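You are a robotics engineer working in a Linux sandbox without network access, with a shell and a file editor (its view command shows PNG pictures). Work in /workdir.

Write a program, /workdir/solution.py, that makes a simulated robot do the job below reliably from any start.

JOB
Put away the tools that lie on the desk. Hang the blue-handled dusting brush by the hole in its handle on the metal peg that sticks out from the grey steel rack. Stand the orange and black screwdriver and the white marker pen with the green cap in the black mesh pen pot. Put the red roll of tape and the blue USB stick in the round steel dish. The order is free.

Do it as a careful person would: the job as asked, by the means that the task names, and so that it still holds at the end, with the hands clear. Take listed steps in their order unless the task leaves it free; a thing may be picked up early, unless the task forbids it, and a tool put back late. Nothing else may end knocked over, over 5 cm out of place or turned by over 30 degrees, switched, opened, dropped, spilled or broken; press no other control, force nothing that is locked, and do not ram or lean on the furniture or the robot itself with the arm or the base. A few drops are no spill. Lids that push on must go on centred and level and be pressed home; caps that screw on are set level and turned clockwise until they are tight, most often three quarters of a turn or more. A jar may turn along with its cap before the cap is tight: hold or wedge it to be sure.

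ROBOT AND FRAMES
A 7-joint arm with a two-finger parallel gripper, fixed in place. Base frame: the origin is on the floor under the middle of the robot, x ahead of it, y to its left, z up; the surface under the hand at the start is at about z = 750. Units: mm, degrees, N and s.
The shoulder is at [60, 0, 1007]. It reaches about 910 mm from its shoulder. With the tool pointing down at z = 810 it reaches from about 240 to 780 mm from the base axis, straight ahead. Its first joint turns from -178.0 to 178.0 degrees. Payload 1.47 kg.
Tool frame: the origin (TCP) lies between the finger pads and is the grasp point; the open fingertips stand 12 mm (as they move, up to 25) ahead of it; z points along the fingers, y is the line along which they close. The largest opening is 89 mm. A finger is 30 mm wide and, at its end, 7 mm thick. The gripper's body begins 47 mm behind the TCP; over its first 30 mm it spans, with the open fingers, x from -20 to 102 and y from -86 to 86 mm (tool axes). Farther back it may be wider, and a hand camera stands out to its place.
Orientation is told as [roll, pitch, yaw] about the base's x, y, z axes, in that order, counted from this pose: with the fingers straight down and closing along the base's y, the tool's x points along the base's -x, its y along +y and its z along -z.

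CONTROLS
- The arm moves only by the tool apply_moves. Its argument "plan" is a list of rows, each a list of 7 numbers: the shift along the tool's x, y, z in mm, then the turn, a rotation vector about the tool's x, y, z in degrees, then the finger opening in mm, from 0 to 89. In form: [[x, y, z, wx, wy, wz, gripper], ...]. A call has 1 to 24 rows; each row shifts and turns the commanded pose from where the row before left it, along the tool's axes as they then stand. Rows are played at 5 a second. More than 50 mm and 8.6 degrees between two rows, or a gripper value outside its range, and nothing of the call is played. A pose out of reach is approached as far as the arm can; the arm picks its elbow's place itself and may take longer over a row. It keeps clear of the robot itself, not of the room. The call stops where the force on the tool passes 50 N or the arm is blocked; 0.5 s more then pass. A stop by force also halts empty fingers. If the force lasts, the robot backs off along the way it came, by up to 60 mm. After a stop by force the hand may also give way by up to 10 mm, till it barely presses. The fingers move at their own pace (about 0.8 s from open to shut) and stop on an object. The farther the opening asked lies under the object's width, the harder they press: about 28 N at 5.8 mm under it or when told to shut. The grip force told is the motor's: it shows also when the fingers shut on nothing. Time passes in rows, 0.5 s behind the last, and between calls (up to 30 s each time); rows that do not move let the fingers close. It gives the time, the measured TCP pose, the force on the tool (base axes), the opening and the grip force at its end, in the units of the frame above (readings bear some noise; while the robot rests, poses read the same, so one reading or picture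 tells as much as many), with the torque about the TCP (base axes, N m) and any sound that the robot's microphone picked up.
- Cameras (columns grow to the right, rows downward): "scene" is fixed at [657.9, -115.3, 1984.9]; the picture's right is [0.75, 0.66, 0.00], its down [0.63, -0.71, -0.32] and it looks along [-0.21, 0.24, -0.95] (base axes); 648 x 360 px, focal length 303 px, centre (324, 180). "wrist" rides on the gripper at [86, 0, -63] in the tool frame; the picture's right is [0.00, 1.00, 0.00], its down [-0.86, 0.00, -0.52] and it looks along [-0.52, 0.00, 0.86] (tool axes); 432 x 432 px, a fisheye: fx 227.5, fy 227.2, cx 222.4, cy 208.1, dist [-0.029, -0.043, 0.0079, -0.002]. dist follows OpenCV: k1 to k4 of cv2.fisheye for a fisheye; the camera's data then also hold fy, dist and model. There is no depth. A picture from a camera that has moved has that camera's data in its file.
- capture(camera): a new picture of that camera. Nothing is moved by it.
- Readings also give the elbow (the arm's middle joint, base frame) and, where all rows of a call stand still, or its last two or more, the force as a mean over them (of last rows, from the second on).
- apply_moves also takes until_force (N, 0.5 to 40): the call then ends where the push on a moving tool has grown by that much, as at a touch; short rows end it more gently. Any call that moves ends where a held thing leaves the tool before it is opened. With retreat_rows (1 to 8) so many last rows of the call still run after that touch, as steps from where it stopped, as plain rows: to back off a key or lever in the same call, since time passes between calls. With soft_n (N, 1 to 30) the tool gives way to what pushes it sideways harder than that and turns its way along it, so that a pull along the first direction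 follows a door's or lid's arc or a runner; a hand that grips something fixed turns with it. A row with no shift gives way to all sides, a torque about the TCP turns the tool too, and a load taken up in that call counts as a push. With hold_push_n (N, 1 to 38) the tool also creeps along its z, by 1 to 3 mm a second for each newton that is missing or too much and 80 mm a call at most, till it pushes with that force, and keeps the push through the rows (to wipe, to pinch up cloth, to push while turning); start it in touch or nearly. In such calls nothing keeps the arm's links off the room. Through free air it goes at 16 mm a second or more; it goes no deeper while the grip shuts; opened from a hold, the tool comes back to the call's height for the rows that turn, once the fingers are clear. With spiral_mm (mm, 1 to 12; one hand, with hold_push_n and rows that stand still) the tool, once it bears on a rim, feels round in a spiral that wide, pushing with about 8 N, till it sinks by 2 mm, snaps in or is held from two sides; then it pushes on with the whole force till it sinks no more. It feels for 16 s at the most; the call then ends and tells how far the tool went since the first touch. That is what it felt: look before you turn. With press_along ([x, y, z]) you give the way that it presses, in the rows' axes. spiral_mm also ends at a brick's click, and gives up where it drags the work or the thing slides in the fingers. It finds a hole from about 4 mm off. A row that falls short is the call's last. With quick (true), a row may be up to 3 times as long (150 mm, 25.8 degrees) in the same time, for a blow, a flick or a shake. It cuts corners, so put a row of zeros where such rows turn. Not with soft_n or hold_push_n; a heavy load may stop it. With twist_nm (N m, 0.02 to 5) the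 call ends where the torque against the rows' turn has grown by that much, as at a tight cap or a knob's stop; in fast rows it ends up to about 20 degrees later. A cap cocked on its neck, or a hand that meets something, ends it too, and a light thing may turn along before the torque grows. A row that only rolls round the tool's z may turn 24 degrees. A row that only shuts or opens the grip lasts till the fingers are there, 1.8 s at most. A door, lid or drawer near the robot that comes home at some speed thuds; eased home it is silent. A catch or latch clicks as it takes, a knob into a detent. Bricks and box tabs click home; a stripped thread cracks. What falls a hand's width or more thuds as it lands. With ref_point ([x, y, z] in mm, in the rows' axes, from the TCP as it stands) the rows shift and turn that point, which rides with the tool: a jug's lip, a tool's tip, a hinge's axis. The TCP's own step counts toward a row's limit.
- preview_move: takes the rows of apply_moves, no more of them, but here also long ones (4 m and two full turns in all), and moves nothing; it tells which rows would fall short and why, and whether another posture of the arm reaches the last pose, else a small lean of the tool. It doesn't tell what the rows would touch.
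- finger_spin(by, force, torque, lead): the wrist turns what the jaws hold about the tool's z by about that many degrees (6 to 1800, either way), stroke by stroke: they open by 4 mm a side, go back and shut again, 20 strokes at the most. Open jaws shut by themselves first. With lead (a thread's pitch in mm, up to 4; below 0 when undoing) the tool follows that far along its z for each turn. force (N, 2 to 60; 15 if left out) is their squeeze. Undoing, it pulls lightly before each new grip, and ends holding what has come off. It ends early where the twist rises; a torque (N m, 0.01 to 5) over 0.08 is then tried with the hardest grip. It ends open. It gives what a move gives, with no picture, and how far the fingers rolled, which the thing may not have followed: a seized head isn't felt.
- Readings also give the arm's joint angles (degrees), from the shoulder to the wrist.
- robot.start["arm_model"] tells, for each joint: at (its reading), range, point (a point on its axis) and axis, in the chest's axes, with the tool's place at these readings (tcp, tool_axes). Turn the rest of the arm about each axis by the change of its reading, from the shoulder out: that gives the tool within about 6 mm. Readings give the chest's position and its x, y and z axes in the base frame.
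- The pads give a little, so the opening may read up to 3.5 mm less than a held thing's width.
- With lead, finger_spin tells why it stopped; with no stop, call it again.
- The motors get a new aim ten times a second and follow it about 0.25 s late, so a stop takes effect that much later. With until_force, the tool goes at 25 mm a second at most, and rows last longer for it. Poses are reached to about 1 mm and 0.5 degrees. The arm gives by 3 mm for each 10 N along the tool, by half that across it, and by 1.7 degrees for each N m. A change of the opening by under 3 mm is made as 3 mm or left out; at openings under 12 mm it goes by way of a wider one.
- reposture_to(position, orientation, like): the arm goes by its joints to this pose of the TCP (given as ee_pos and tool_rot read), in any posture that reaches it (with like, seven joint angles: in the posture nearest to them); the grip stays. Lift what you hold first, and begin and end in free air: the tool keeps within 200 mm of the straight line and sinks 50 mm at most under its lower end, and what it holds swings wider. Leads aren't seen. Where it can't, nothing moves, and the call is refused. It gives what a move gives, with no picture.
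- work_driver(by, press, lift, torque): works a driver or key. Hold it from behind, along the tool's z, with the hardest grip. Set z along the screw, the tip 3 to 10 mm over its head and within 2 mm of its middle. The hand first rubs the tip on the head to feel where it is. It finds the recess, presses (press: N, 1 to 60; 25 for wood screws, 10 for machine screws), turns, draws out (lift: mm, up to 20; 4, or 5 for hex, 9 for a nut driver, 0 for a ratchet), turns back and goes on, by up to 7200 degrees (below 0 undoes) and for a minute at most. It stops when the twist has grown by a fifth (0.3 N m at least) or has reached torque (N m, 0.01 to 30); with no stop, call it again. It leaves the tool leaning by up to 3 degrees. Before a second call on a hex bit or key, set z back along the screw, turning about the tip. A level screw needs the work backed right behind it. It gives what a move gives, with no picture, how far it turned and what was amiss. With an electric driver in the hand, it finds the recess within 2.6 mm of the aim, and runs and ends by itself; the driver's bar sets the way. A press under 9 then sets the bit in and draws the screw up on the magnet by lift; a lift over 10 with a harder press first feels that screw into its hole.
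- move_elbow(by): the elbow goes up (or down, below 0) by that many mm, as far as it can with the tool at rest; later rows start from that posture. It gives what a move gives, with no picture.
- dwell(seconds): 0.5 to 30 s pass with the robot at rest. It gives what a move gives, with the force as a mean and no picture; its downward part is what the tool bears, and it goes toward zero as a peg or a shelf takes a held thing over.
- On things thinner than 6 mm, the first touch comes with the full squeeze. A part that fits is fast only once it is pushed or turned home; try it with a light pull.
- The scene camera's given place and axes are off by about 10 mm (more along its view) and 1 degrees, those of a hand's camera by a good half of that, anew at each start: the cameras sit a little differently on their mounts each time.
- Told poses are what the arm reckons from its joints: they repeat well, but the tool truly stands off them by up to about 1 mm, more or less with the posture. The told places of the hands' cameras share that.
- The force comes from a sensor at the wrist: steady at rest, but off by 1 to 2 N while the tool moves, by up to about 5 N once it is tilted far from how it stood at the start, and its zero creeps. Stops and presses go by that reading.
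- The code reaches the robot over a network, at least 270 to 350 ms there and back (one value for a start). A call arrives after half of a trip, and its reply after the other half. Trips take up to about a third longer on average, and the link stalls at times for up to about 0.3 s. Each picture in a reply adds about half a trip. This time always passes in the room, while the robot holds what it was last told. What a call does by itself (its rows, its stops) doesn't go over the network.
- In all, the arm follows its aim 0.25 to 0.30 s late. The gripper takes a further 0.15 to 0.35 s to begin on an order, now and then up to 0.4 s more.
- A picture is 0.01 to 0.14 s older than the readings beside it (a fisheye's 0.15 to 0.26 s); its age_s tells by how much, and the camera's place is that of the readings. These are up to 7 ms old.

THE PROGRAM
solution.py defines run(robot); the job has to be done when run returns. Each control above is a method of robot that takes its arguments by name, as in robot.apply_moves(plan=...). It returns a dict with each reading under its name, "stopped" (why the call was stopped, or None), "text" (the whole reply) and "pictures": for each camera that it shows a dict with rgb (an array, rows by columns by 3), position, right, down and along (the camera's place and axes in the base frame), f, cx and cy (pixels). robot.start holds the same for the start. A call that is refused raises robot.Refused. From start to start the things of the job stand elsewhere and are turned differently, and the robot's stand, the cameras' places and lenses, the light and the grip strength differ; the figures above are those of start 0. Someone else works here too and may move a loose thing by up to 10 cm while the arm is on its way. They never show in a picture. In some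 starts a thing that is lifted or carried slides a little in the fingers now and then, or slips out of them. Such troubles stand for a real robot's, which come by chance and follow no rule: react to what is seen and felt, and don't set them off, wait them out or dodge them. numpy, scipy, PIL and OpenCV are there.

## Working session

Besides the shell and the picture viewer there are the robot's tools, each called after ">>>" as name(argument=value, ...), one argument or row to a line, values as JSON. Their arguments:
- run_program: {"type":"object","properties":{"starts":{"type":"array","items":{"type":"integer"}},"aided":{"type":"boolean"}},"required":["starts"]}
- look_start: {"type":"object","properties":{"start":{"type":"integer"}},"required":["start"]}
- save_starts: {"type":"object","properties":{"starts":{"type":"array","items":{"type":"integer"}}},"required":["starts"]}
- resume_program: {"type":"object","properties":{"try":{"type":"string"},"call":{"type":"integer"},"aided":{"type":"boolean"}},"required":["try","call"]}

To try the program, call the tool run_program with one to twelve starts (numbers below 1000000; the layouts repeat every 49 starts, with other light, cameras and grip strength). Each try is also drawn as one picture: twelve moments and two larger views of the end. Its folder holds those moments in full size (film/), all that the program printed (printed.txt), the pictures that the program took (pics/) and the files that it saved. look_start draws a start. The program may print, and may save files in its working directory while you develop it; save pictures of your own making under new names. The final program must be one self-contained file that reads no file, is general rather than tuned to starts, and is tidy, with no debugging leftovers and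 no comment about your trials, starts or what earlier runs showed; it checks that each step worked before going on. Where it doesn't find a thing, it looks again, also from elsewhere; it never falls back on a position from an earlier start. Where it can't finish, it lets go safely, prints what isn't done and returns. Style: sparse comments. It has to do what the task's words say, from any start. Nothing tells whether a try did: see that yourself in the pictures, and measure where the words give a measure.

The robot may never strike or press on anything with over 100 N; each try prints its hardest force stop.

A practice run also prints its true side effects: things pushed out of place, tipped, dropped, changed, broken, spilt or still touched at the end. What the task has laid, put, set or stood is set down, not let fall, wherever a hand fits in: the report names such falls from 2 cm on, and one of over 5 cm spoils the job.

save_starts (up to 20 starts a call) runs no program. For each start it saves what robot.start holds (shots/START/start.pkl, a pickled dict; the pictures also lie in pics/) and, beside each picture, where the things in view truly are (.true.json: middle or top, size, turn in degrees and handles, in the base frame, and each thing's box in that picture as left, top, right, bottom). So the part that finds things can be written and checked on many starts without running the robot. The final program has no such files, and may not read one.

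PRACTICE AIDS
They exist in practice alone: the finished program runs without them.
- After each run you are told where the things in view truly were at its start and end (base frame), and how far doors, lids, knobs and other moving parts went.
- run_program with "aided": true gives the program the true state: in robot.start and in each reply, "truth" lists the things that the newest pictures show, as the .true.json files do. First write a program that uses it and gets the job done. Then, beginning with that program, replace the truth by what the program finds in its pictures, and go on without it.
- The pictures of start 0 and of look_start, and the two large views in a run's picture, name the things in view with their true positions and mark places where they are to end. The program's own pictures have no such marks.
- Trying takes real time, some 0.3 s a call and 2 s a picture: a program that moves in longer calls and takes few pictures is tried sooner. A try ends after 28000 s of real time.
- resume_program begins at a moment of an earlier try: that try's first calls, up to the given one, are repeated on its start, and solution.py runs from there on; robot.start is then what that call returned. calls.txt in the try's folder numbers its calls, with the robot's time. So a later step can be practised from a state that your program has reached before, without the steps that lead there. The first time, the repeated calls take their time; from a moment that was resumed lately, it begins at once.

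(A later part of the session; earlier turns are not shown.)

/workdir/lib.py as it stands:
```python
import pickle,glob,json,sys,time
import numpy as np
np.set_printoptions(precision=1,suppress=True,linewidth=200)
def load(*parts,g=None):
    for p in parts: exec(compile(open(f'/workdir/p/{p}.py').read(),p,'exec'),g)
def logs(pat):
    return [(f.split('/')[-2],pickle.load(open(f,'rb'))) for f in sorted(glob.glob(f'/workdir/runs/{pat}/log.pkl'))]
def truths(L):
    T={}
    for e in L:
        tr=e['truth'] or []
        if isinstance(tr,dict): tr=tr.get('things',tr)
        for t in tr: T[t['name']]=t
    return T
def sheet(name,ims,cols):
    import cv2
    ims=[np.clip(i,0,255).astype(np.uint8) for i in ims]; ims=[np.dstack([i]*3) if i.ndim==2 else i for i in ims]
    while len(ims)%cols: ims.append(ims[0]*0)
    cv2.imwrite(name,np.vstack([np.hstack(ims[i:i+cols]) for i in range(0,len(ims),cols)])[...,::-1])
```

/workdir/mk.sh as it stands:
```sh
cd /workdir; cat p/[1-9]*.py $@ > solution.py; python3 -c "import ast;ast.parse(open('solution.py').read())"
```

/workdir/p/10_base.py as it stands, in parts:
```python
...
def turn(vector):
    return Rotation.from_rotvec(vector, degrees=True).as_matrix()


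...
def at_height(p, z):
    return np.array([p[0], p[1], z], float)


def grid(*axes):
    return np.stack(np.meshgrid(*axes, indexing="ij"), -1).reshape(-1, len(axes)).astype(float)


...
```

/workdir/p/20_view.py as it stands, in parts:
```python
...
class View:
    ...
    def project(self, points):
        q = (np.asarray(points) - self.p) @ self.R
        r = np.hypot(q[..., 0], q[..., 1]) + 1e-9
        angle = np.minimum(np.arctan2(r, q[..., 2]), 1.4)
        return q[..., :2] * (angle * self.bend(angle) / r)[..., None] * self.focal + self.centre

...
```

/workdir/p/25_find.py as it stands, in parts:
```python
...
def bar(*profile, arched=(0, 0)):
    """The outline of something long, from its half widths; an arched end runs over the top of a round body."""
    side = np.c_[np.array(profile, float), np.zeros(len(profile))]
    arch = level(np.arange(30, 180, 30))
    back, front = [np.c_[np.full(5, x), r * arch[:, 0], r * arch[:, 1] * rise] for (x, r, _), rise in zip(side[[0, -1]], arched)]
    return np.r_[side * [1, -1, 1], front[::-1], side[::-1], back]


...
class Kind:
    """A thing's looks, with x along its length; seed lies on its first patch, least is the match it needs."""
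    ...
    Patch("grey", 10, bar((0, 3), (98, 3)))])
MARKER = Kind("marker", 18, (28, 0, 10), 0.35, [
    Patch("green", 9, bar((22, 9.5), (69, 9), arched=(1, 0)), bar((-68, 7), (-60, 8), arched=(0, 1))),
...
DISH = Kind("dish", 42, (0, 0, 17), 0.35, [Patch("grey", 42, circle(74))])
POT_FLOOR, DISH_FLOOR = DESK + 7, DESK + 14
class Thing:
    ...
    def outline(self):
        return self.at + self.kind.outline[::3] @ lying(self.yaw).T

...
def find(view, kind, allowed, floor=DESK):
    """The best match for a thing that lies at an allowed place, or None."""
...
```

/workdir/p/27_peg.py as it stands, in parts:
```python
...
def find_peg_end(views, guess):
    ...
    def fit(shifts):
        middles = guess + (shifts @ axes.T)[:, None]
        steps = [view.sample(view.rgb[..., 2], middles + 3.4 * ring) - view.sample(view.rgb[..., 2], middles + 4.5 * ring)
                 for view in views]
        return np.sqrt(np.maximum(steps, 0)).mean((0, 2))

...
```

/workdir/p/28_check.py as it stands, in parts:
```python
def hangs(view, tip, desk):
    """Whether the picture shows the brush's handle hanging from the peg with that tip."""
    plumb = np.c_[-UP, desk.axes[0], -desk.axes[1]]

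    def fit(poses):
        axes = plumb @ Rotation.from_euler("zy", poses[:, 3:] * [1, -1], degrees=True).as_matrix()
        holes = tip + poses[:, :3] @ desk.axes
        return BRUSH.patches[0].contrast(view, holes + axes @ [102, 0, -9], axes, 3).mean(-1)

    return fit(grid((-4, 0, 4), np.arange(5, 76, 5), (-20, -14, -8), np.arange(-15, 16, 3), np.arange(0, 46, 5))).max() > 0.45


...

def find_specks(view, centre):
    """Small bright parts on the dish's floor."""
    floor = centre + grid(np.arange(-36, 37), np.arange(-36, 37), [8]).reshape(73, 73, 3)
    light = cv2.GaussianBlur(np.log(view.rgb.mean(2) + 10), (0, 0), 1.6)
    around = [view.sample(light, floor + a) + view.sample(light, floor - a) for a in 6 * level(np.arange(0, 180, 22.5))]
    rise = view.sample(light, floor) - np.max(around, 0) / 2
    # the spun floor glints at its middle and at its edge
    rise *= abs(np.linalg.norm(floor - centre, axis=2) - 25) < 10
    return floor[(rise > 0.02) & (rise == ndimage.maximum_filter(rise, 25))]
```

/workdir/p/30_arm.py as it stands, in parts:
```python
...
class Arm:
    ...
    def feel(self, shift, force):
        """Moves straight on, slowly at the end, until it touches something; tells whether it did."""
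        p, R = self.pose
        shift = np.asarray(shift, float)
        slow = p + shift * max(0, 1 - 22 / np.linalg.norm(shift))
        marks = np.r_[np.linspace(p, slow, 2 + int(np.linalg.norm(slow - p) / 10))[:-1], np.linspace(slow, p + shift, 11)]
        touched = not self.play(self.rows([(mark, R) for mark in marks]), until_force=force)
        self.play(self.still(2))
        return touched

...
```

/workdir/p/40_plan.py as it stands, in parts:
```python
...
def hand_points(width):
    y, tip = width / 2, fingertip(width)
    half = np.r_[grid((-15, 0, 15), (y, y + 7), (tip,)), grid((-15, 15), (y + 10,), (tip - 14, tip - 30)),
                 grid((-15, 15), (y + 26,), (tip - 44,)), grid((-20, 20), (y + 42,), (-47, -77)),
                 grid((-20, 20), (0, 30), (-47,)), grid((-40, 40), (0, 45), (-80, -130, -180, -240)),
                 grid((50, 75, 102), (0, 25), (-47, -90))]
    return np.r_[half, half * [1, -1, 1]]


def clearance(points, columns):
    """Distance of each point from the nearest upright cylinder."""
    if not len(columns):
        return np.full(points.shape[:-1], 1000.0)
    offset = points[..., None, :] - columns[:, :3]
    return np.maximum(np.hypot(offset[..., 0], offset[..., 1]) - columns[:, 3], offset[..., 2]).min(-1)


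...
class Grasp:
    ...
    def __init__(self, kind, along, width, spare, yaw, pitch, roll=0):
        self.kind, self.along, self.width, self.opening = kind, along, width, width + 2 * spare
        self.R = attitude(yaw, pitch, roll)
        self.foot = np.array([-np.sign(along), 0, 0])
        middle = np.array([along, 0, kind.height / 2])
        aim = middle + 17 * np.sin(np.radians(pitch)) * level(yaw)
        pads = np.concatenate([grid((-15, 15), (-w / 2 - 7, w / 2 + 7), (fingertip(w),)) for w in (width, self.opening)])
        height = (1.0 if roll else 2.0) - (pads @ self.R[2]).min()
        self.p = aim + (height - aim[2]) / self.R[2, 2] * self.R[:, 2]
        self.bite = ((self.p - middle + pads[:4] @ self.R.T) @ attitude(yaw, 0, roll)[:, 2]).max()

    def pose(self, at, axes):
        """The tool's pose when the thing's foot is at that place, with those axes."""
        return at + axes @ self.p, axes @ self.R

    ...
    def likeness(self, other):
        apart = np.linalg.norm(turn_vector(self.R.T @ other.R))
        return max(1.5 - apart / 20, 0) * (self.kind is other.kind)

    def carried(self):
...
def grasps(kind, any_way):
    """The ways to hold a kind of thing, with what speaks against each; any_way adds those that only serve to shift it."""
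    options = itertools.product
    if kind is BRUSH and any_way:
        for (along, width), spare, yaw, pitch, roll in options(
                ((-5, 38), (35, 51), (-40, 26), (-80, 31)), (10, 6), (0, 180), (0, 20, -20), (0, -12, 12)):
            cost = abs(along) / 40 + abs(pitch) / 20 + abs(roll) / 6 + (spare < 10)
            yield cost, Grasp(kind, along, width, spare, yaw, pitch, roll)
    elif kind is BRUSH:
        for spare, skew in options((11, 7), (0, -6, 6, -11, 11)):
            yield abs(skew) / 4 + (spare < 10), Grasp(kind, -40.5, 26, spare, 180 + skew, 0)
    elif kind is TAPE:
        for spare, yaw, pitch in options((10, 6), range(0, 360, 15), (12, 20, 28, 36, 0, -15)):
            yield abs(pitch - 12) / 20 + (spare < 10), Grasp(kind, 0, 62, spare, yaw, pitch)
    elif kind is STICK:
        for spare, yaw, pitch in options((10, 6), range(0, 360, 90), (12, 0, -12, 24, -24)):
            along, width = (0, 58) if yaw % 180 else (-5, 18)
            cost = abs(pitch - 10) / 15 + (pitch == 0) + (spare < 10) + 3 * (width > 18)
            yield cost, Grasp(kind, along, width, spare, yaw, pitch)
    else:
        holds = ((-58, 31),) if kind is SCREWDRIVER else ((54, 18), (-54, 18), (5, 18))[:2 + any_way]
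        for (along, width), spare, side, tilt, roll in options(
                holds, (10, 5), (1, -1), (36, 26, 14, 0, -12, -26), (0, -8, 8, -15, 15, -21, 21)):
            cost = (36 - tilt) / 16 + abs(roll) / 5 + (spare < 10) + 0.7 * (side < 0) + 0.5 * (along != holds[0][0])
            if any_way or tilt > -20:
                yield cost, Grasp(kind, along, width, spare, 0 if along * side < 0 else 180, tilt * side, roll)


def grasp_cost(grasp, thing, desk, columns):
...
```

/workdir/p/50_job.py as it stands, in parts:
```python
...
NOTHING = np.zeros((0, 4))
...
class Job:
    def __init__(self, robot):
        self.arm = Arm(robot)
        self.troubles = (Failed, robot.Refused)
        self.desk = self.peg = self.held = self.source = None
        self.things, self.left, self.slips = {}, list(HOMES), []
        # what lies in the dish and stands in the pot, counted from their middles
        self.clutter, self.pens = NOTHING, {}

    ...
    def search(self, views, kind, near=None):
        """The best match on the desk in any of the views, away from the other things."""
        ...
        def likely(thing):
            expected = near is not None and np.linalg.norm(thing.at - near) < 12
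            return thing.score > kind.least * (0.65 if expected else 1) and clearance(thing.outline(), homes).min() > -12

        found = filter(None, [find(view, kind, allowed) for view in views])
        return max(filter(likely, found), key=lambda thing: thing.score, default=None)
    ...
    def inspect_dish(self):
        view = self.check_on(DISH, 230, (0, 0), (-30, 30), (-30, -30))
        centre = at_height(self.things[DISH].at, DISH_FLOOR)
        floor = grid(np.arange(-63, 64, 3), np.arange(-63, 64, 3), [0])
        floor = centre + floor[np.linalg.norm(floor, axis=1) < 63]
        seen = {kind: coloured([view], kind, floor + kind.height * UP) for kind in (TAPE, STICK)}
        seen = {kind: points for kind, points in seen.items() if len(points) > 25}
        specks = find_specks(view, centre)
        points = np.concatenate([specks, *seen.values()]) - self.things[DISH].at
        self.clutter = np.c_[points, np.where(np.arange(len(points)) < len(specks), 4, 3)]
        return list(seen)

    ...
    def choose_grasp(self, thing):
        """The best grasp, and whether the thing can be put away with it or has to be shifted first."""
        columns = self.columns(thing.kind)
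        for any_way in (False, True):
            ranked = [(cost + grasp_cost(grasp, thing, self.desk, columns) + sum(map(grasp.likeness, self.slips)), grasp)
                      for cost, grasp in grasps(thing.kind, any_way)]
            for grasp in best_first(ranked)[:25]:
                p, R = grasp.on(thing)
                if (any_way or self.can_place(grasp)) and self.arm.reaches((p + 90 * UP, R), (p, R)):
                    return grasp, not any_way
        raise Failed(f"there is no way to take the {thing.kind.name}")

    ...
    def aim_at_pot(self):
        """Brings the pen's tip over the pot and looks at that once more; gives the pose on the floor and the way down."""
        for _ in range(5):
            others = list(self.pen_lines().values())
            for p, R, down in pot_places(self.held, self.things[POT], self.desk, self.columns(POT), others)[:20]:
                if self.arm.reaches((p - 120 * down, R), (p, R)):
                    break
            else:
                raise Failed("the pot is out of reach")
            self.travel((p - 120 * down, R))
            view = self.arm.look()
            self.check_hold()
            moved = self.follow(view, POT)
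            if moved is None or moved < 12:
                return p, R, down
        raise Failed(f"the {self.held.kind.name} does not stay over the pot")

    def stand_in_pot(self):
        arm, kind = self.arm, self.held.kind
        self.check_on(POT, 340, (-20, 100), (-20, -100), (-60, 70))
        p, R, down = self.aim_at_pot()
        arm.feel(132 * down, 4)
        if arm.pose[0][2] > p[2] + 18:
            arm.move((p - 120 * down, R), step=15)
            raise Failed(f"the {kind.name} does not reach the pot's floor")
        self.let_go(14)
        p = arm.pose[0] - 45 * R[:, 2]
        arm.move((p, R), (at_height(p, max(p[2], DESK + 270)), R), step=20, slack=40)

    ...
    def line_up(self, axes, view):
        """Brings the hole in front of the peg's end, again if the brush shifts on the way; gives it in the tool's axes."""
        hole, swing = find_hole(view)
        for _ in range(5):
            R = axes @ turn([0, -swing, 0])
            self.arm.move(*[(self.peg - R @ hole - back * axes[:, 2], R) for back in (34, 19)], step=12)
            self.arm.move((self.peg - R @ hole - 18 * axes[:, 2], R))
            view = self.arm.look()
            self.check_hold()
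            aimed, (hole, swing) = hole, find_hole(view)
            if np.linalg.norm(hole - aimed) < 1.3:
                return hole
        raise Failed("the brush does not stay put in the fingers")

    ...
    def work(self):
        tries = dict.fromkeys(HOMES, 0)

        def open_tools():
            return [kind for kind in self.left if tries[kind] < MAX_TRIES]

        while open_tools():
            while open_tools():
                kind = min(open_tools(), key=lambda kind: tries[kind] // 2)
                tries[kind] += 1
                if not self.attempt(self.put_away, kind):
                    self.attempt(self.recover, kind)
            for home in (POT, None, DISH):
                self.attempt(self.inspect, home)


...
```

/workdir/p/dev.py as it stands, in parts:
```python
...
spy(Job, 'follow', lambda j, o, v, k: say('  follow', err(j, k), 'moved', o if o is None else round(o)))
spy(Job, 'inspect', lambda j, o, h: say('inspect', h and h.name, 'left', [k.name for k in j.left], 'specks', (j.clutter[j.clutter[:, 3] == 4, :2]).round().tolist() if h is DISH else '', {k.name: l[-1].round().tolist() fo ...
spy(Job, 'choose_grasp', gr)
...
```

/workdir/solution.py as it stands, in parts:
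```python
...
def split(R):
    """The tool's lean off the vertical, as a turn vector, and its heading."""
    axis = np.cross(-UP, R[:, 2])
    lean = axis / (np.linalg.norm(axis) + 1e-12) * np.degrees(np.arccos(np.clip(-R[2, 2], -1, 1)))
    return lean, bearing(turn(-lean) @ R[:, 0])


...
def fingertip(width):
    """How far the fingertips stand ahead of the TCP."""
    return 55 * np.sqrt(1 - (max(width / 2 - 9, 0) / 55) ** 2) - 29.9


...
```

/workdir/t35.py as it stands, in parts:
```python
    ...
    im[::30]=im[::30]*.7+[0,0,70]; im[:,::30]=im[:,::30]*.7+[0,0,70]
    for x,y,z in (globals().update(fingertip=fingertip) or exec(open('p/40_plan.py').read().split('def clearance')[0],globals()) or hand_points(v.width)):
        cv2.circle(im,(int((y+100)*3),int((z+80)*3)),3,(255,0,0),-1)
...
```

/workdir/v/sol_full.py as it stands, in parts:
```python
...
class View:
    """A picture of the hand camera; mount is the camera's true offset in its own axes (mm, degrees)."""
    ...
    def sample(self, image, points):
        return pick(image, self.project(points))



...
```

```bash
cd /workdir && (python3 t27.py > /tmp/before.txt &) ; sleep 5; python3 - <<'E'
def sub(f,a,b):
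    s=open(f).read(); assert s.count(a)==1,(f,a,s.count(a)); open(f,'w').write(s.replace(a,b))
J='p/50_job.py'
sub('p/40_plan.py','grid((-40, 40), (0, 45), (-80, -130, -180, -240))','grid((-54, 40), (0, 22, 45), (-75, -105, -140, -185, -240))')
sub('p/40_plan.py','''        return max(1.5 - apart / 20, 0) * (self.kind is other.kind)
''','''        return max(0.6 - apart / 50, 0) * (self.kind is other.kind)
''')
sub(J,'''        arm.feel(132 * down, 4)
        if arm.pose[0][2] > p[2] + 18:
''','''        if not arm.feel(134 * down, 4) or arm.pose[0][2] > p[2] + 18:
''')
sub(J,'''        while open_tools():
            while open_tools():
                kind = min(open_tools(), key=lambda kind: tries[kind] // 2)
''','''        def setbacks(kind):
            """A tool that keeps failing for another reason than slipping waits for the others to make room."""
            return (tries[kind] - [grasp.kind for grasp in self.slips].count(kind)) // 2

        while open_tools():
            while open_tools():
                kind = min(open_tools(), key=setbacks)
''')
E
python3 t27.py > /tmp/after.txt; sleep 10; diff <(sed 's/ [0-9]*s$//' /tmp/before.txt) <(sed 's/ [0-9]*s$//' /tmp/after.txt) | grep '^[<>]' | sort -k2,2n -s | sed 's/@\[[^]]*\] gap [-0-9]* s[0-9]*//g' | cut -c1-170; grep -c . /tmp/after.txt; grep -h "SHIFT\|!!!!\|NOPOT" /tmp/after.txt | cut -c1-3
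```

```text
<  5 | ta 0 [12  0]  | US -5 [24  0]  | ma 54 [36  0] T31 L8 | sc -58 [36  0] T28 L8
>  5 | ta 0 [12  0]  | US -5 [24  0]  | ma 54 [36  0] T31 L8 | sc -58 [36  0] T28 L8
< 13 | ta 0 [12  0]  | US -5 [24  0]  | ma -54 [36  0] T31 L8 | sc -58 [36  0] T28 L8
> 13 | ta 0 [12  0]  | US -5 [24  0]  | ma -54 [36  0] T31 L8 | sc -58 [26  0] T38 L8
< 16 | ta 0 [12  0]  | US -5 [12  0]  | ma -54 [14  0] T53 L8 | sc -58 [0 0] T64 L8
> 16 | ta 0 [12  0]  | US -5 [12  0]  | ma -54 [0 0] T73 L4 | sc -58 [0 0] T64 L8
< 17 | ta 0 [12  0]  | US -5 [12  0]  | ma 54 [36  0] T31 L8 | sc -58 [36  0] T28 L8
> 17 | ta 0 [12  0]  | US -5 [24  0]  | ma 54 [36  0] T31 L8 | sc -58 [36  0] T28 L8
< 37 | ta 0 [0 0]  | US -5 [12  0]  | ma -54 [14 15] o10 T60 L4 | sc -58 [26  0] T38 L8
> 37 | ta 0 [28  0]  | US -5 [12  0]  | ma -54 [14 15] o10 T60 L4 | sc -58 [26  0] T38 L8
< 39 | ta 0 [12  0]  | US -5 [24  0]  | ma -54 [26  0] T41 L8 | sc -58 [36  0] T28 L8
> 39 | ta 0 [20  0]  | US -5 [24  0]  | ma -54 [26  0] T41 L8 | sc -58 [36  0] T28 L8
40
30 
```

```bash
cd /workdir && cat > t42.py <<'E'
import pickle,sys,glob,numpy as np
for f in sorted(glob.glob('runs/03[1-5]_start*')):
    try: L=pickle.load(open(f+'/log.pkl','rb'))
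    except Exception: continue
    seen=[]; dish=None; tape=None
    for e in L:
        for t in e['truth'] or []:
            if t['name']=='steel parts dish': dish=t
            if t['name']=='insulating tape': tape=t
            if t['name']=='case screw':
                k=(tuple(t['centre']),t['yaw'],t['tilt'])
                if not any(np.linalg.norm(np.subtract(k[0],o[0]))<2 and abs(k[1]-o[1])<5 and abs(k[2]-o[2])<5 for o in seen): seen.append(k); size=t['size']
    if dish: print(f[5:],'tape',tape['centre'][2],tape['tilt'],[((np.array(k[0])-dish['centre']).astype(int).tolist(),k[1],k[2]) for k in seen if np.linalg.norm(np.subtract(k[0],dish['centre']))<100])
print(size)
E
python3 t42.py
```

```text
031_start12 tape 773.0 0 [([-18, -12, -3], 10.0, 0), ([10, 20, -3], -70.0, 0), ([20, -18, -3], 125.0, 0), ([9, 16, -3], -69.0, 0)]
031_start13 tape 773.0 0 [([27, 1, -3], 170.0, 0), ([-7, 21, -3], -25.0, 0)]
031_start14 tape 775.0 3 [([-4, -21, -3], 55.0, 0), ([-7, 21, -3], -25.0, 0), ([27, 1, -3], 170.0, 0), ([-7, 19, -3], -25.0, 0)]
031_start16 tape 773.0 0 [([-7, 21, -3], -25.0, 0), ([27, 1, -3], 170.0, 0), ([-4, -21, -3], 55.0, 0), ([-4, 18, -3], -24.0, 0)]
031_start19 tape 773.0 0 [([-7, 21, -3], -25.0, 0), ([-4, -21, -3], 55.0, 0), ([27, 1, -3], 170.0, 0), ([-6, 16, -3], -27.0, 0)]
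031_start2 tape 775.0 2 [([-18, -12, -3], 10.0, 0), ([20, -18, -3], 125.0, 0), ([10, 20, -3], -70.0, 0), ([10, 17, -3], -70.0, 0)]
032_start17 tape 773.0 0 [([-5, -21, -3], 55.0, 0), ([-7, 21, -3], -25.0, 0), ([27, 2, -3], 170.0, 0)]
032_start18 tape 773.0 0 [([-7, 22, -3], -25.0, 0), ([27, 2, -3], 170.0, 0), ([-5, -21, -3], 55.0, 0)]
032_start20 tape 773.0 0 [([-4, -21, -3], 55.0, 0), ([-7, 21, -3], -25.0, 0), ([27, 1, -3], 170.0, 0), ([-6, 18, -3], -26.0, 0)]
032_start21 tape 773.0 0 [([-4, -21, -3], 55.0, 0), ([27, 1, -3], 170.0, 0), ([-7, 21, -3], -25.0, 0)]
032_start22 tape 773.0 0 [([27, 2, -3], 170.0, 0), ([-7, 21, -3], -25.0, 0), ([-4, -21, -3], 55.0, 0)]
032_start24 tape 773.0 0 [([-7, 21, -3], -25.0, 0), ([-5, -21, -3], 55.0, 0), ([26, 1, -3], 170.0, 0)]
032_start25 tape 773.0 0 [([-4, -21, -3], 55.0, 0), ([27, 1, -3], 170.0, 0), ([-7, 21, -3], -25.0, 0)]
032_start26 tape 773.0 0 [([-7, 21, -3], -25.0, 0), ([27, 2, -3], 170.0, 0)]
034_start25 tape 773.0 0 [([27, 1, -3], 170.0, 0), ([-7, 21, -3], -25.0, 0), ([-4, -21, -3], 55.0, 0)]
034_start27 tape 773.0 0 [([-7, 21, -3], -25.0, 0), ([-4, -21, -3], 55.0, 0), ([27, 1, -3], 170.0, 0)]
034_start28 tape 775.0 3 [([-7, 21, -3], -25.0, 0), ([-4, -21, -3], 55.0, 0), ([27, 2, -3], 170.0, 0)]
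034_start29 tape 773.0 0 [([-7, 21, -3], -25.0, 0), ([27, 2, -3], 170.0, 0), ([-4, -21, -3], 55.0, 0), ([-4, 19, -3], -25.0, 0)]
034_start31 tape 773.0 0 [([-5, -21, -3], 55.0, 0), ([-7, 22, -3], -25.0, 0), ([27, 2, -3], 170.0, 0)]
034_start32 tape 773.0 0 [([27, 2, -3], 170.0, 0), ([-5, -21, -3], 54.0, 0)]
034_start33 tape 773.0 0 [([-4, -21, -3], 55.0, 0), ([-7, 22, -3], -25.0, 0), ([27, 2, -3], 170.0, 0)]
035_start27 tape 773.0 0 [([27, 1, -3], 170.0, 0), ([-7, 21, -3], -25.0, 0)]
035_start34 tape 773.0 0 [([-4, -22, -3], 55.0, 0), ([-7, 21, -3], -25.0, 0), ([27, 1, -3], 170.0, 0)]
035_start35 tape 773.0 0 [([-7, 21, -3], -25.0, 0), ([27, 1, -3], 170.0, 0), ([-4, -21, -3], 55.0, 0)]
035_start36 tape 780.0 12 [([-7, 21, -3], -25.0, 0), ([26, 2, -3], 170.0, 0), ([-5, -21, -3], 55.0, 0)]
035_start37 tape 773.0 0 [([-4, -22, -3], 55.0, 0), ([-7, 21, -3], -25.0, 0), ([27, 1, -3], 170.0, 0)]
035_start38 tape 773.0 0 [([-4, -22, -3], 55.0, 0), ([-7, 21, -3], -25.0, 0), ([27, 1, -3], 170.0, 0)]
035_start39 tape 773.0 0 [([-4, -21, -3], 55.0, 0), ([27, 1, -3], 170.0, 0), ([-7, 21, -3], -25.0, 0)]
[7.0, 8.0, 9.0]
```

```bash
cd /workdir && cat > t43.py <<'E'
from lib import *
load('10_base','20_view','25_find','26_desk','27_peg','28_check',g=globals())
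import os
if not os.path.exists('/tmp/dishes.pkl'):
    out=[]
    for f in sorted(glob.glob('runs/03[1-5]_start*')+glob.glob('runs/02[7-9]_start*')):
        try: L=pickle.load(open(f+'/log.pkl','rb'))
        except Exception: continue
        es=[e for e in L if e['tag']=='check_on' and not e['held']]
        if not es or es[0]['n']>20: continue
        e=es[0]; d=[t for t in e['truth'] if t['name']=='steel parts dish'][0]
        out.append((f,e['pic'],e['mount'],d))
    pickle.dump(out,open('/tmp/dishes.pkl','wb'))
D=pickle.load(open('/tmp/dishes.pkl','rb'))
def alt(view, centre):
    floor = centre + grid(np.arange(-36, 37), np.arange(-36, 37), [6]).reshape(73, 73, 3)
    light = np.log(view.rgb.mean(2) + 10)
    detail = cv2.GaussianBlur(light, (0, 0), S1) - cv2.GaussianBlur(light, (0, 0), S2)
    rough = view.sample(np.sqrt(cv2.GaussianBlur(detail ** 2, (0, 0), S3)), floor)
    rough *= abs(np.linalg.norm(floor - centre, axis=2) - 24) < 10
    return floor[(rough > K * np.median(rough[rough>0])) & (rough == ndimage.maximum_filter(rough, 25))], rough
V=[]
for f,pic,m,d in D:
    v=View(pic,88.7,m); c=np.array(d['centre'],float)
    th=find(v,DISH,lambda P:np.hypot(*(P-c)[:,:2].T)<100)
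    true=c+np.array([[-4.5,-21,0],[-7,21,0],[27,1.5,0]])@turn([0,0,d['yaw']+45]).T
    V.append((v,at_height(th.at,DISH_FLOOR),true))
def score(fn):
    hit=false=0
    for v,c,true in V:
        s=fn(v,c); s=s[0] if isinstance(s,tuple) else s
        if not len(s): continue
        dd=np.linalg.norm(s[:,None,:2]-true[:,:2],axis=2)
        hit+=(dd.min(0)<9).sum(); false+=(dd.min(1)>9).sum()
    return hit,false,3*len(V)
print('now',score(find_specks))
for S1,S2,S3,K in itertools.product((0.7,1.0,1.4),(2,3),(2,3),(1.3,1.6)):
    print(S1,S2,S3,K,score(alt))
E
python3 t43.py
```

```text
now (np.int64(102), np.int64(15), 129)
0.7 2 2 1.3 (np.int64(129), np.int64(29), 129)
0.7 2 2 1.6 (np.int64(128), np.int64(13), 129)
0.7 2 3 1.3 (np.int64(129), np.int64(10), 129)
0.7 2 3 1.6 (np.int64(125), np.int64(3), 129)
0.7 3 2 1.3 (np.int64(127), np.int64(26), 129)
0.7 3 2 1.6 (np.int64(127), np.int64(19), 129)
0.7 3 3 1.3 (np.int64(129), np.int64(11), 129)
0.7 3 3 1.6 (np.int64(128), np.int64(8), 129)
1.0 2 2 1.3 (np.int64(129), np.int64(30), 129)
1.0 2 2 1.6 (np.int64(129), np.int64(14), 129)
1.0 2 3 1.3 (np.int64(129), np.int64(11), 129)
1.0 2 3 1.6 (np.int64(127), np.int64(6), 129)
1.0 3 2 1.3 (np.int64(127), np.int64(21), 129)
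1.0 3 2 1.6 (np.int64(127), np.int64(17), 129)
1.0 3 3 1.3 (np.int64(127), np.int64(11), 129)
1.0 3 3 1.6 (np.int64(127), np.int64(10), 129)
1.4 2 2 1.3 (np.int64(128), np.int64(26), 129)
1.4 2 2 1.6 (np.int64(128), np.int64(18), 129)
1.4 2 3 1.3 (np.int64(128), np.int64(10), 129)
1.4 2 3 1.6 (np.int64(128), np.int64(7), 129)
1.4 3 2 1.3 (np.int64(126), np.int64(25), 129)
1.4 3 2 1.6 (np.int64(126), np.int64(19), 129)
1.4 3 3 1.3 (np.int64(127), np.int64(14), 129)
1.4 3 3 1.6 (np.int64(126), np.int64(14), 129)
```

```bash
cd /workdir && python3 - <<'E'
def sub(f,a,b):
    s=open(f).read(); assert s.count(a)==1,(f,a,s.count(a)); open(f,'w').write(s.replace(a,b))
J='p/50_job.py'
s=open('p/28_check.py').read()
i=s.index('def find_specks')
s=s[:i]+'''def find_specks(view, centre):
    """Small parts on the dish's floor, which is smooth elsewhere."""
    floor = centre + grid(np.arange(-36, 37), np.arange(-36, 37), [6]).reshape(73, 73, 3)
    light = np.log(view.rgb.mean(2) + 10)
    detail = cv2.GaussianBlur(light, (0, 0), 1) - cv2.GaussianBlur(light, (0, 0), 2)
    rough = view.sample(cv2.GaussianBlur(detail ** 2, (0, 0), 3), floor)
    # the spun floor glints at its middle and at its edge
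    plain = abs(np.linalg.norm(floor - centre, axis=2) - 24) < 10
    return floor[plain & (rough > 2 * np.median(rough[plain])) & (rough == ndimage.maximum_filter(rough * plain, 25))]
'''
open('p/28_check.py','w').write(s)
sub(J,'''        specks = find_specks(view, centre)
        points = np.concatenate([specks, *seen.values()]) - self.things[DISH].at
        self.clutter = np.c_[points, np.where(np.arange(len(points)) < len(specks), 4, 3)]
''','''        if not seen:
            self.specks = find_specks(view, centre) - at
        points = np.concatenate([self.specks, *(points - at for points in seen.values())])
        self.clutter = np.c_[points, np.full(len(points), 3.5)]
''')
sub(J,'''        centre = at_height(self.things[DISH].at, DISH_FLOOR)
''','''        at = self.things[DISH].at
        centre = at_height(at, DISH_FLOOR)
''')
sub(J,'self.clutter, self.pens = NOTHING, {}','self.specks, self.clutter, self.pens = NOTHING[:, :3], NOTHING, {}')
sub('p/dev.py',"(j.clutter[j.clutter[:, 3] == 4, :2])","j.specks[:, :2]")
E
sed -i 's/^for S1,S2.*/for S1 in ():/' t43.py; python3 t43.py; ./mk.sh; awk 'length>120{print FILENAME": "FNR": "length}' p/[1-9]*.py; python3 -m pyflakes solution.py 2>&1 | head; python3 - <<'E'
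import ast,re
s=open('/workdir/solution.py').read()
t=ast.parse(s)
for n in ast.walk(t):
    if isinstance(n,(ast.FunctionDef,ast.ClassDef)) and len(re.findall(r'\b'+n.name+r'\b',s))<2: print('unused',n.name)
for n in t.body:
    if isinstance(n,ast.Assign):
        for x in ast.walk(n.targets[0]):
            if isinstance(x,ast.Name) and len(re.findall(r'\b'+x.id+r'\b',s))<2: print('unused',x.id)
print(re.findall(r'.{20}\n\n\n\n+.{30}',s))
E
```

```text
now (np.int64(128), np.int64(10), 129)
p/25_find.py: 61: 129
p/27_peg.py: 31: 122
p/28_check.py: 12: 126
p/30_arm.py: 89: 122
p/40_plan.py: 55: 121
p/40_plan.py: 77: 122
p/50_job.py: 83: 121
p/50_job.py: 230: 121
p/50_job.py: 314: 122
p/50_job.py: 360: 123
python3.13: No module named pyflakes
['elf.project(points))\n\n\n\ndef edges(image, pixels, norma', 'f.width, self.mount)\n\n\n\n# ----------------------------']
```

```bash
cd /workdir && python3 - <<'E'
import re,glob,collections
S=collections.defaultdict(list);H=collections.defaultdict(list)
for f in glob.glob('runs/02[5-9]*/notes.txt')+glob.glob('runs/03[1-5]*/notes.txt'):
    for l in open(f):
        for k in ('tape','USB stick','brush','marker','screwdriver','pen pot','dish'):
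            m=re.search(r'(follow |; |\] )'+k+r' (0\.\d+)',l)
            if m: (H if 'follow' in l else S)[k].append(float(m[2]))
            if k+' missing' in l: print(f,k,'missing')
for k in S: print(k,'survey',sorted(S[k])[:5],'follow',sorted(H[k])[:8])
E
```

```text
tape survey [0.68, 0.72, 0.72, 0.73, 0.74] follow [0.48, 0.59, 0.59, 0.61, 0.63, 0.63, 0.64, 0.64]
USB stick survey [0.51, 0.51, 0.52, 0.52, 0.52] follow [0.51, 0.52, 0.57, 0.57, 0.57, 0.58, 0.59, 0.59]
brush survey [0.52, 0.54, 0.54, 0.59, 0.6] follow [0.35, 0.5, 0.51, 0.51, 0.51, 0.52, 0.52, 0.53]
marker survey [0.66, 0.67, 0.68, 0.68, 0.68] follow [0.35, 0.36, 0.37, 0.38, 0.38, 0.38, 0.38, 0.38]
screwdriver survey [0.5, 0.51, 0.51, 0.51, 0.52] follow [0.27, 0.28, 0.32, 0.35, 0.39, 0.39, 0.39, 0.39]
pen pot survey [0.43, 0.44, 0.44, 0.44, 0.48] follow [0.29, 0.31, 0.32, 0.32, 0.33, 0.35, 0.36, 0.36]
dish survey [0.57, 0.63, 0.65, 0.66, 0.67] follow [0.39, 0.39, 0.4, 0.4, 0.4, 0.4, 0.4, 0.4]
```

```bash
cd /workdir && grep -B1 "follow marker 0\.[345]" runs/02[5-9]*/notes.txt runs/03[1-5]*/notes.txt | cut -c6-150 | head -24; grep -B1 "follow brush 0\.[34]" runs/02[5-9]*/notes.txt runs/03[1-5]*/notes.txt | cut -c6-150
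```

```text
026_start1/notes.txt-[19]   follow screwdriver 0.61 [-0.9 -1. ] -1 moved None
026_start1/notes.txt:[19]   follow marker 0.56 [-4.6  1.2] -1 moved 4

026_start1/notes.txt-[182] grasp marker -54 lean [ 0. -0.] yaw 180 open 38 bite 7.0 stretch 570 twist -47
026_start1/notes.txt:[185]   follow marker 0.45 [ 32.3 -25.3] 17 moved None

026_start1/notes.txt-[192] grasp marker -54 lean [ -0. -14.] yaw 180 open 38 bite 7.0 stretch 588 twist -58
026_start1/notes.txt:[195]   follow marker 0.46 [ 24.3 -36.6] 5 moved None

026_start1/notes.txt-[202] grasp marker -54 lean [ -0. -14.] yaw 180 open 38 bite 7.0 stretch 587 twist -58
026_start1/notes.txt:[205]   follow marker 0.46 [ 23.9 -36.5] 5 moved None

026_start1/notes.txt-[212] grasp marker -54 lean [ -0. -14.] yaw 180 open 38 bite 7.0 stretch 588 twist -57
026_start1/notes.txt:[215]   follow marker 0.46 [ 24.7 -37.3] 5 moved None

026_start1/notes.txt-[222] grasp marker -54 lean [ -0. -14.] yaw 180 open 38 bite 7.0 stretch 588 twist -58
026_start1/notes.txt:[225]   follow marker 0.46 [ 24.2 -37.2] 5 moved None

026_start1/notes.txt-[232] grasp marker -54 lean [ -0. -14.] yaw 180 open 38 bite 7.0 stretch 587 twist -58
026_start1/notes.txt:[235]   follow marker 0.47 [ 24.  -36.6] 5 moved None

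026_start1/notes.txt-[249]   follow pen pot 0.51 [-0.5  1.1] 0 moved None
026_start1/notes.txt:[249]   follow marker 0.45 [ 32.2 -25.8] 17 moved None

026_start3/notes.txt-[42]   follow pen pot 0.59 [-2.8  0.4] 0 moved None
026_start3/notes.txt:[42]   follow brush 0.35 [-0.7 -2.3] 2 moved 6
```

```bash
cd /workdir && python3 - <<'E'
def sub(f,a,b):
    s=open(f).read(); assert s.count(a)==1,(f,a,s.count(a)); open(f,'w').write(s.replace(a,b))
J='p/50_job.py'
sub('p/25_find.py','MARKER = Kind("marker", 18, (28, 0, 10), 0.35, [','MARKER = Kind("marker", 18, (28, 0, 10), 0.52, [')
sub('p/25_find.py','''    back, front = [np.c_[np.full(5, x), r * arch[:, 0], r * arch[:, 1] * rise] for (x, r, _), rise in zip(side[[0, -1]], arched)]
''','''    back, front = [np.c_[np.full(5, x), r * arch[:, 0], r * arch[:, 1] * rise]
                   for (x, r, _), rise in zip(side[[0, -1]], arched)]
''')
sub('p/27_peg.py','''        steps = [view.sample(view.rgb[..., 2], middles + 3.4 * ring) - view.sample(view.rgb[..., 2], middles + 4.5 * ring)
                 for view in views]
''','''        inner, outer = middles + 3.4 * ring, middles + 4.5 * ring
        steps = [view.sample(view.rgb[..., 2], inner) - view.sample(view.rgb[..., 2], outer) for view in views]
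''')
sub('p/28_check.py','''    return fit(grid((-4, 0, 4), np.arange(5, 76, 5), (-20, -14, -8), np.arange(-15, 16, 3), np.arange(0, 46, 5))).max() > 0.45
''','''    poses = grid((-4, 0, 4), np.arange(5, 76, 5), (-20, -14, -8), np.arange(-15, 16, 3), np.arange(0, 46, 5))
    return fit(poses).max() > 0.45
''')
sub('p/30_arm.py','''        marks = np.r_[np.linspace(p, slow, 2 + int(np.linalg.norm(slow - p) / 10))[:-1], np.linspace(slow, p + shift, 11)]
''','''        count = 2 + int(np.linalg.norm(slow - p) / 10)
        marks = np.r_[np.linspace(p, slow, count)[:-1], np.linspace(slow, p + shift, 11)]
''')
sub('p/40_plan.py','''        pads = np.concatenate([grid((-15, 15), (-w / 2 - 7, w / 2 + 7), (fingertip(w),)) for w in (width, self.opening)])
''','''        pads = np.concatenate([grid((-15, 15), (-w / 2 - 7, w / 2 + 7), [fingertip(w)]) for w in (width, self.opening)])
''')
sub('p/40_plan.py','"""The ways to hold a kind of thing, with what speaks against each; any_way adds those that only serve to shift it."""','"""The ways to hold a kind of thing, each with a cost; any_way adds those that only serve to shift it."""')
sub(J,'''            expected = near is not None and np.linalg.norm(thing.at - near) < 12
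            return thing.score > kind.least * (0.65 if expected else 1) and clearance(thing.outline(), homes).min() > -12
''','''            expected = near is not None and np.linalg.norm(thing.at - near) < 12
            least = kind.least * (0.65 if expected else 1)
            return thing.score > least and clearance(thing.outline(), homes).min() > -12
''')
sub(J,'''            ranked = [(cost + grasp_cost(grasp, thing, self.desk, columns) + sum(map(grasp.likeness, self.slips)), grasp)
                      for cost, grasp in grasps(thing.kind, any_way)]
''','''            ranked = []
            for cost, grasp in grasps(thing.kind, any_way):
                cost += grasp_cost(grasp, thing, self.desk, columns) + sum(map(grasp.likeness, self.slips))
                ranked.append((cost, grasp))
''')
sub(J,'"""Brings the pen\'s tip over the pot and looks at that once more; gives the pose on the floor and the way down."""','"""Brings the pen\'s tip over the pot and looks once more; gives the pose on the floor and the way down."""')
sub(J,'"""Brings the hole in front of the peg\'s end, again if the brush shifts on the way; gives it in the tool\'s axes."""','"""Brings the hole in front of the peg\'s end, again if the brush shifts; gives it in the tool\'s axes."""')
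sub(J,'self.troubles = (Failed, robot.Refused)','self.troubles = (Failed, robot.Refused, ValueError)')
sub('p/20_view.py','project(points))\n\n\n\ndef','project(points))\n\n\ndef')
for f in ('p/30_arm.py',):
    s=open(f).read().rstrip('\n')+'\n'; open(f,'w').write(s)
E
./mk.sh; awk 'length>120{print FILENAME": "FNR": "length}' p/[1-9]*.py; python3 - <<'E'
import re
s=open('/workdir/solution.py').read()
print(re.findall(r'.{20}\n\n\n\n+.{30}',s), re.findall(r'.{10}[^\n]\n\n?(?:def|class|# ---)\s?.{20}',s))
print([l for l in s.split('\n') if '#' in l and '----' not in l])
E
wc solution.py
```

```text
[] ['-- pictures\n\ndef pick(image, pixels):', 'lain, 25))]\n\n# -----------------------', '-- planning\n\ndef hand_points(width):']
["# log(red/green), log(blue/green) and the range of log(green), all against the desk's wood", '    # a brush that has shifted has mostly swung about the finger pads', '    # the spun floor glints at its middle and at its edge', '        # the tip enters beyond the middle, as a pen that sags in the fingers falls short', '        # what lies in the dish and stands in the pot, counted from their middles']
 1276  7185 57884 solution.py
```

```bash
cd /workdir && sed -i '1i\\' p/30_arm.py && ./mk.sh && grep -n -B3 -A1 "^# -----" solution.py | head -40 && ./mk.sh p/dev.py
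```

```text
19-    """A step did not work."""
20-
21-
22:# ---------------------------------------------------------------- geometry
23-
--
80-    return 55 * np.sqrt(1 - (max(width / 2 - 9, 0) / 55) ** 2) - 29.9
81-
82-
83:# ---------------------------------------------------------------- pictures
84-
--
172-    return mount
173-
174-
175:# ---------------------------------------------------------------- finding things
176-
--
478-    return floor[plain & (rough > 2 * np.median(rough[plain])) & (rough == ndimage.maximum_filter(rough * plain, 25))]
479-
480-
481:# ---------------------------------------------------------------- arm
482-
--
581-        return View(self.robot.capture(camera="wrist")["pictures"]["wrist"], self.width, self.mount)
582-
583-
584:# ---------------------------------------------------------------- planning
585-
--
755-    return best_first(ranked)
756-
757-
758:# ---------------------------------------------------------------- the job
759-
```

>>> run_program(
  starts=[79,85,53,65],
  aided=true,
)

```text
start 79: the program ran to its end; ended at 533 s after 280 calls; force stops 0; side effects: none; picture: runs/036_start79/film.png
truly, at the start (base frame, mm): dusting brush middle [578.0, 241.0, 758.0], turned 41.0 degrees; rack peg top [403.0, 516.0, 1124.0], turned -45.0 degrees; cross screwdriver middle [631.0, -30.0, 765.0], turned 136.0 degrees; pen pot middle [624.0, 159.0, 799.0], turned -46.0 degrees; marker pen middle [750.0, 60.0, 759.0], turned 22.0 degrees; insulating tape middle [856.0, 19.0, 759.0], turned -146.0 degrees; steel parts dish middle [604.0, 442.0, 771.0], turned -45.0 degrees; usb stick middle [517.0, 374.0, 754.0], turned -71.0 degrees; flat screwdriver middle [382.0, 707.0, 1295.0], turned -45.0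 degrees
truly, at the end (base frame, mm): dusting brush middle [374.0, 490.0, 1021.0], turned -144.0 degrees; rack peg top [403.0, 516.0, 1124.0], turned -45.0 degrees; cross screwdriver middle [611.0, 168.0, 844.0], turned -58.0 degrees; pen pot middle [624.0, 159.0, 799.0], turned -46.0 degrees; marker pen middle [632.0, 157.0, 815.0], turned 131.0 degrees; insulating tape middle [591.0, 423.0, 773.0], turned -78.0 degrees; steel parts dish middle [604.0, 443.0, 771.0], turned -45.0 degrees; usb stick middle [597.0, 481.0, 768.0], turned 179.0 degrees; paper ball middle [619.0, 566.0, 768.0]; patch lead middle [738.0, 327.0, 753.0]; left patch plug middle [783.0, 374.0, 757.0], turned -45.0 degrees; microfibre cloth middle [838.0, 475.0, 751.0], its own corners [[731.0, 471.0, 751.0], [839.0, 371.0, 751.0], [942.0, 477.0, 751.0], [833.0, 577.0, 751.0]], 100% lying open; desk lamp middle [753.0, 613.0, 978.0], turned -25.0 degrees; right patch plug middle [854.0, 303.0, 757.0], turned -45.0 degrees; desk lamp switch middle [826.0, 658.0, 772.0], slid to -0.0 (shut 0.0, open 2.0); hard drive middle [868.0, 182.0, 760.0], turned -43.0 degrees
truly, parts that move: desk lamp switch slides from 0 (shut) to 2 (open) mm: -0 at the start, -0 to -0 on the way, -0 at the end; cable test button slides from 0 (shut) to 2 (open) mm: -0 at the start, -0 to -0 on the way, -0 at the end; cable tester power switch slides from 0 (shut) to 12 (open) mm: 0 at the start, 0 to 0 on the way, 0 at the end; label print button slides from 0 (shut) to 2 (open) mm: -0 at the start, -0 to -0 on the way, -0 at the end; dock clone button slides from 0 (shut) to 2 (open) mm: -0 at the start, -0 to -0 on the way, -0 at the end
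Trouble: the USB stick is not between the fingers

start 85: the program ran to its end; ended at 462 s after 240 calls; force stops 0; side effects: none; picture: runs/036_start85/film.png
truly, at the start (base frame, mm): dusting brush middle [247.0, 302.0, 758.0], turned 140.0 degrees; rack peg top [226.0, 622.0, 1124.0], turned -45.0 degrees; cross screwdriver middle [527.0, 56.0, 765.0], turned -58.0 degrees; pen pot middle [520.0, 308.0, 799.0], turned -18.0 degrees; marker pen middle [701.0, 48.0, 759.0], turned -88.0 degrees; insulating tape middle [563.0, 185.0, 759.0], turned -146.0 degrees; steel parts dish middle [428.0, 548.0, 771.0], turned -45.0 degrees; usb stick middle [384.0, 417.0, 754.0], turned -91.0 degrees
truly, at the end (base frame, mm): dusting brush middle [209.0, 605.0, 1020.0], turned -135.0 degrees; rack peg top [226.0, 622.0, 1124.0], turned -45.0 degrees; cross screwdriver middle [503.0, 310.0, 846.0], turned -45.0 degrees; pen pot middle [520.0, 308.0, 799.0], turned -18.0 degrees; marker pen middle [528.0, 301.0, 818.0], turned -30.0 degrees; insulating tape middle [419.0, 523.0, 773.0], turned -131.0 degrees; steel parts dish middle [428.0, 548.0, 771.0], turned -45.0 degrees; usb stick middle [416.0, 582.0, 768.0], turned -165.0 degrees; case screw middle [454.0, 550.0, 768.0], turned 170.0 degrees; paper ball middle [442.0, 672.0, 768.0]; patch lead middle [561.0, 433.0, 753.0]; left patch plug middle [607.0, 480.0, 757.0], turned -45.0 degrees; microfibre cloth middle [661.0, 581.0, 751.0], its own corners [[554.0, 577.0, 751.0], [663.0, 477.0, 751.0], [765.0, 583.0, 751.0], [656.0, 683.0, 751.0]], 100% lying open; desk lamp middle [576.0, 719.0, 978.0], turned -25.0 degrees; right patch plug middle [677.0, 409.0, 757.0], turned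 -45.0 degrees; desk lamp switch middle [649.0, 764.0, 772.0], slid to -0.0 (shut 0.0, open 2.0)
truly, parts that move: desk lamp switch slides from 0 (shut) to 2 (open) mm: -0 at the start, -0 to -0 on the way, -0 at the end; cable tester power switch slides from 0 (shut) to 12 (open) mm: 0 at the start, 0 to 0 on the way, 0 at the end; cable test button slides from 0 (shut) to 2 (open) mm: -0 at the start, -0 to -0 on the way, -0 at the end; label print button slides from 0 (shut) to 2 (open) mm: -0 at the start, -0 to -0 on the way, -0 at the end; label printer lid turns from 0 (shut) to 100 (open) degrees: -0 at the start, -0 to -0 on the way, -0 at the end; dock clone button slides from 0 (shut) to 2 (open) mm: -0 at the start, -0 to -0 on the way, -0 at the end; dock test button slides from 0 (shut) to 2 (open) mm: -0 at the start, -0 to -0 on the way, -0 at the end; dock erase button slides from 0 (shut) to 2 (open) mm: -0 at the start, -0 to -0 on the way, -0 at the end

start 53: the program ran to its end; ended at 548 s after 281 calls; force stops 0; side effects: none; picture: runs/036_start53/film.png
truly, at the start (base frame, mm): dusting brush middle [434.0, -186.0, 758.0], turned -79.0 degrees; rack peg top [600.0, 80.0, 1124.0], turned -90.0 degrees; cross screwdriver middle [450.0, -422.0, 765.0], turned 100.0 degrees; pen pot middle [587.0, -248.0, 799.0], turned 94.0 degrees; marker pen middle [544.0, -647.0, 759.0], turned 73.0 degrees; insulating tape middle [439.0, -576.0, 759.0], turned -89.0 degrees; steel parts dish middle [690.0, -115.0, 771.0], turned -90.0 degrees; usb stick middle [518.0, -126.0, 754.0], turned -102.0 degrees; flat screwdriver middle [720.0, 230.0, 1295.0], turned -90.0 degrees
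truly, at the end (base frame, mm): dusting brush middle [562.0, 81.0, 1021.0], turned 175.0 degrees; rack peg top [600.0, 80.0, 1124.0], turned -90.0 degrees; cross screwdriver middle [571.0, -255.0, 846.0], turned 58.0 degrees; pen pot middle [587.0, -248.0, 799.0], turned 94.0 degrees; marker pen middle [596.0, -240.0, 818.0], turned 44.0 degrees; insulating tape middle [659.0, -119.0, 775.0], turned 45.0 degrees; steel parts dish middle [690.0, -115.0, 771.0], turned -90.0 degrees; usb stick middle [717.0, -91.0, 768.0], turned -45.0 degrees; paper ball middle [788.0, -38.0, 768.0]; patch lead middle [702.0, -291.0, 753.0]; left patch plug middle [768.0, -290.0, 757.0], turned -90.0 degrees; microfibre cloth middle [878.0, -258.0, 751.0], its own corners [[800.0, -184.0, 751.0], [806.0, -331.0, 751.0], [953.0, -329.0, 751.0], [947.0, -182.0, 751.0]], 100% lying open; desk lamp middle [916.0, -100.0, 978.0], turned -70.0 degrees; right patch plug middle [768.0, -390.0, 757.0], turned -90.0 degrees; desk lamp switch middle [999.0, -119.0, 772.0], slid to -0.0 (shut 0.0, open 2.0); hard drive middle [692.0, -485.0, 760.0], turned -89.0 degrees
truly, parts that move: desk lamp switch slides from 0 (shut) to 2 (open) mm: -0 at the start, -0 to -0 on the way, -0 at the end; dock clone button slides from 0 (shut) to 2 (open) mm: -0 at the start, -0 to -0 on the way, -0 at the end; label print button slides from 0 (shut) to 2 (open) mm: -0 at the start, -0 to -0 on the way, -0 at the end; cable test button slides from 0 (shut) to 2 (open) mm: -0 at the start, -0 to -0 on the way, -0 at the end; cable tester power switch slides from 0 (shut) to 12 (open) mm: 0 at the start, 0 to 0 on the way, 0 at the end
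Trouble: stopped in row 6: the held thing left the tool; the commanded pose is now the measured one

start 65: the program ran to its end; ended at 458 s after 238 calls; force stops 0; side effects: none; picture: runs/036_start65/film.png
truly, at the start (base frame, mm): dusting brush middle [477.0, 203.0, 758.0], turned -45.0 degrees; rack peg top [368.0, 481.0, 1124.0], turned -45.0 degrees; cross screwdriver middle [679.0, -107.0, 765.0], turned 147.0 degrees; pen pot middle [653.0, 152.0, 799.0], turned -124.0 degrees; marker pen middle [774.0, 33.0, 759.0], turned -52.0 degrees; insulating tape middle [561.0, -2.0, 759.0], turned -52.0 degrees; steel parts dish middle [569.0, 407.0, 771.0], turned -45.0 degrees; usb stick middle [560.0, 248.0, 754.0], turned -161.0 degrees
truly, at the end (base frame, mm): dusting brush middle [349.0, 463.0, 1020.0], turned -134.0 degrees; rack peg top [368.0, 481.0, 1124.0], turned -45.0 degrees; cross screwdriver middle [645.0, 69.0, 842.0], turned 142.0 degrees; pen pot middle [629.0, 80.0, 799.0], turned -128.0 degrees; marker pen middle [633.0, 92.0, 818.0], turned -100.0 degrees; insulating tape middle [552.0, 384.0, 773.0], turned -7.0 degrees; steel parts dish middle [569.0, 407.0, 771.0], turned -45.0 degrees; usb stick middle [563.0, 443.0, 768.0], turned 180.0 degrees; paper ball middle [584.0, 531.0, 768.0]; patch lead middle [702.0, 291.0, 753.0]; left patch plug middle [748.0, 338.0, 757.0], turned -45.0 degrees; microfibre cloth middle [803.0, 440.0, 751.0], its own corners [[695.0, 436.0, 751.0], [804.0, 336.0, 751.0], [906.0, 442.0, 751.0], [798.0, 542.0, 751.0]], 100% lying open; desk lamp middle [718.0, 577.0, 978.0], turned -25.0 degrees; right patch plug middle [819.0, 268.0, 757.0], turned -45.0 degrees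; desk lamp switch middle [791.0, 623.0, 772.0], slid to -0.0 (shut 0.0, open 2.0); hard drive middle [832.0, 147.0, 760.0], turned -43.0 degrees
truly, parts that move: desk lamp switch slides from 0 (shut) to 2 (open) mm: -0 at the start, -0 to -0 on the way, -0 at the end; cable tester power switch slides from 0 (shut) to 12 (open) mm: 0 at the start, 0 to 0 on the way, 0 at the end; cable test button slides from 0 (shut) to 2 (open) mm: -0 at the start, -0 to -0 on the way, -0 at the end; label print button slides from 0 (shut) to 2 (open) mm: -0 at the start, -0 to -0 on the way, -0 at the end; dock clone button slides from 0 (shut) to 2 (open) mm: -0 at the start, -0 to -0 on the way, -0 at the end; dock test button slides from 0 (shut) to 2 (open) mm: -0 at the start, -0 to -0 on the way, -0 at the end
```

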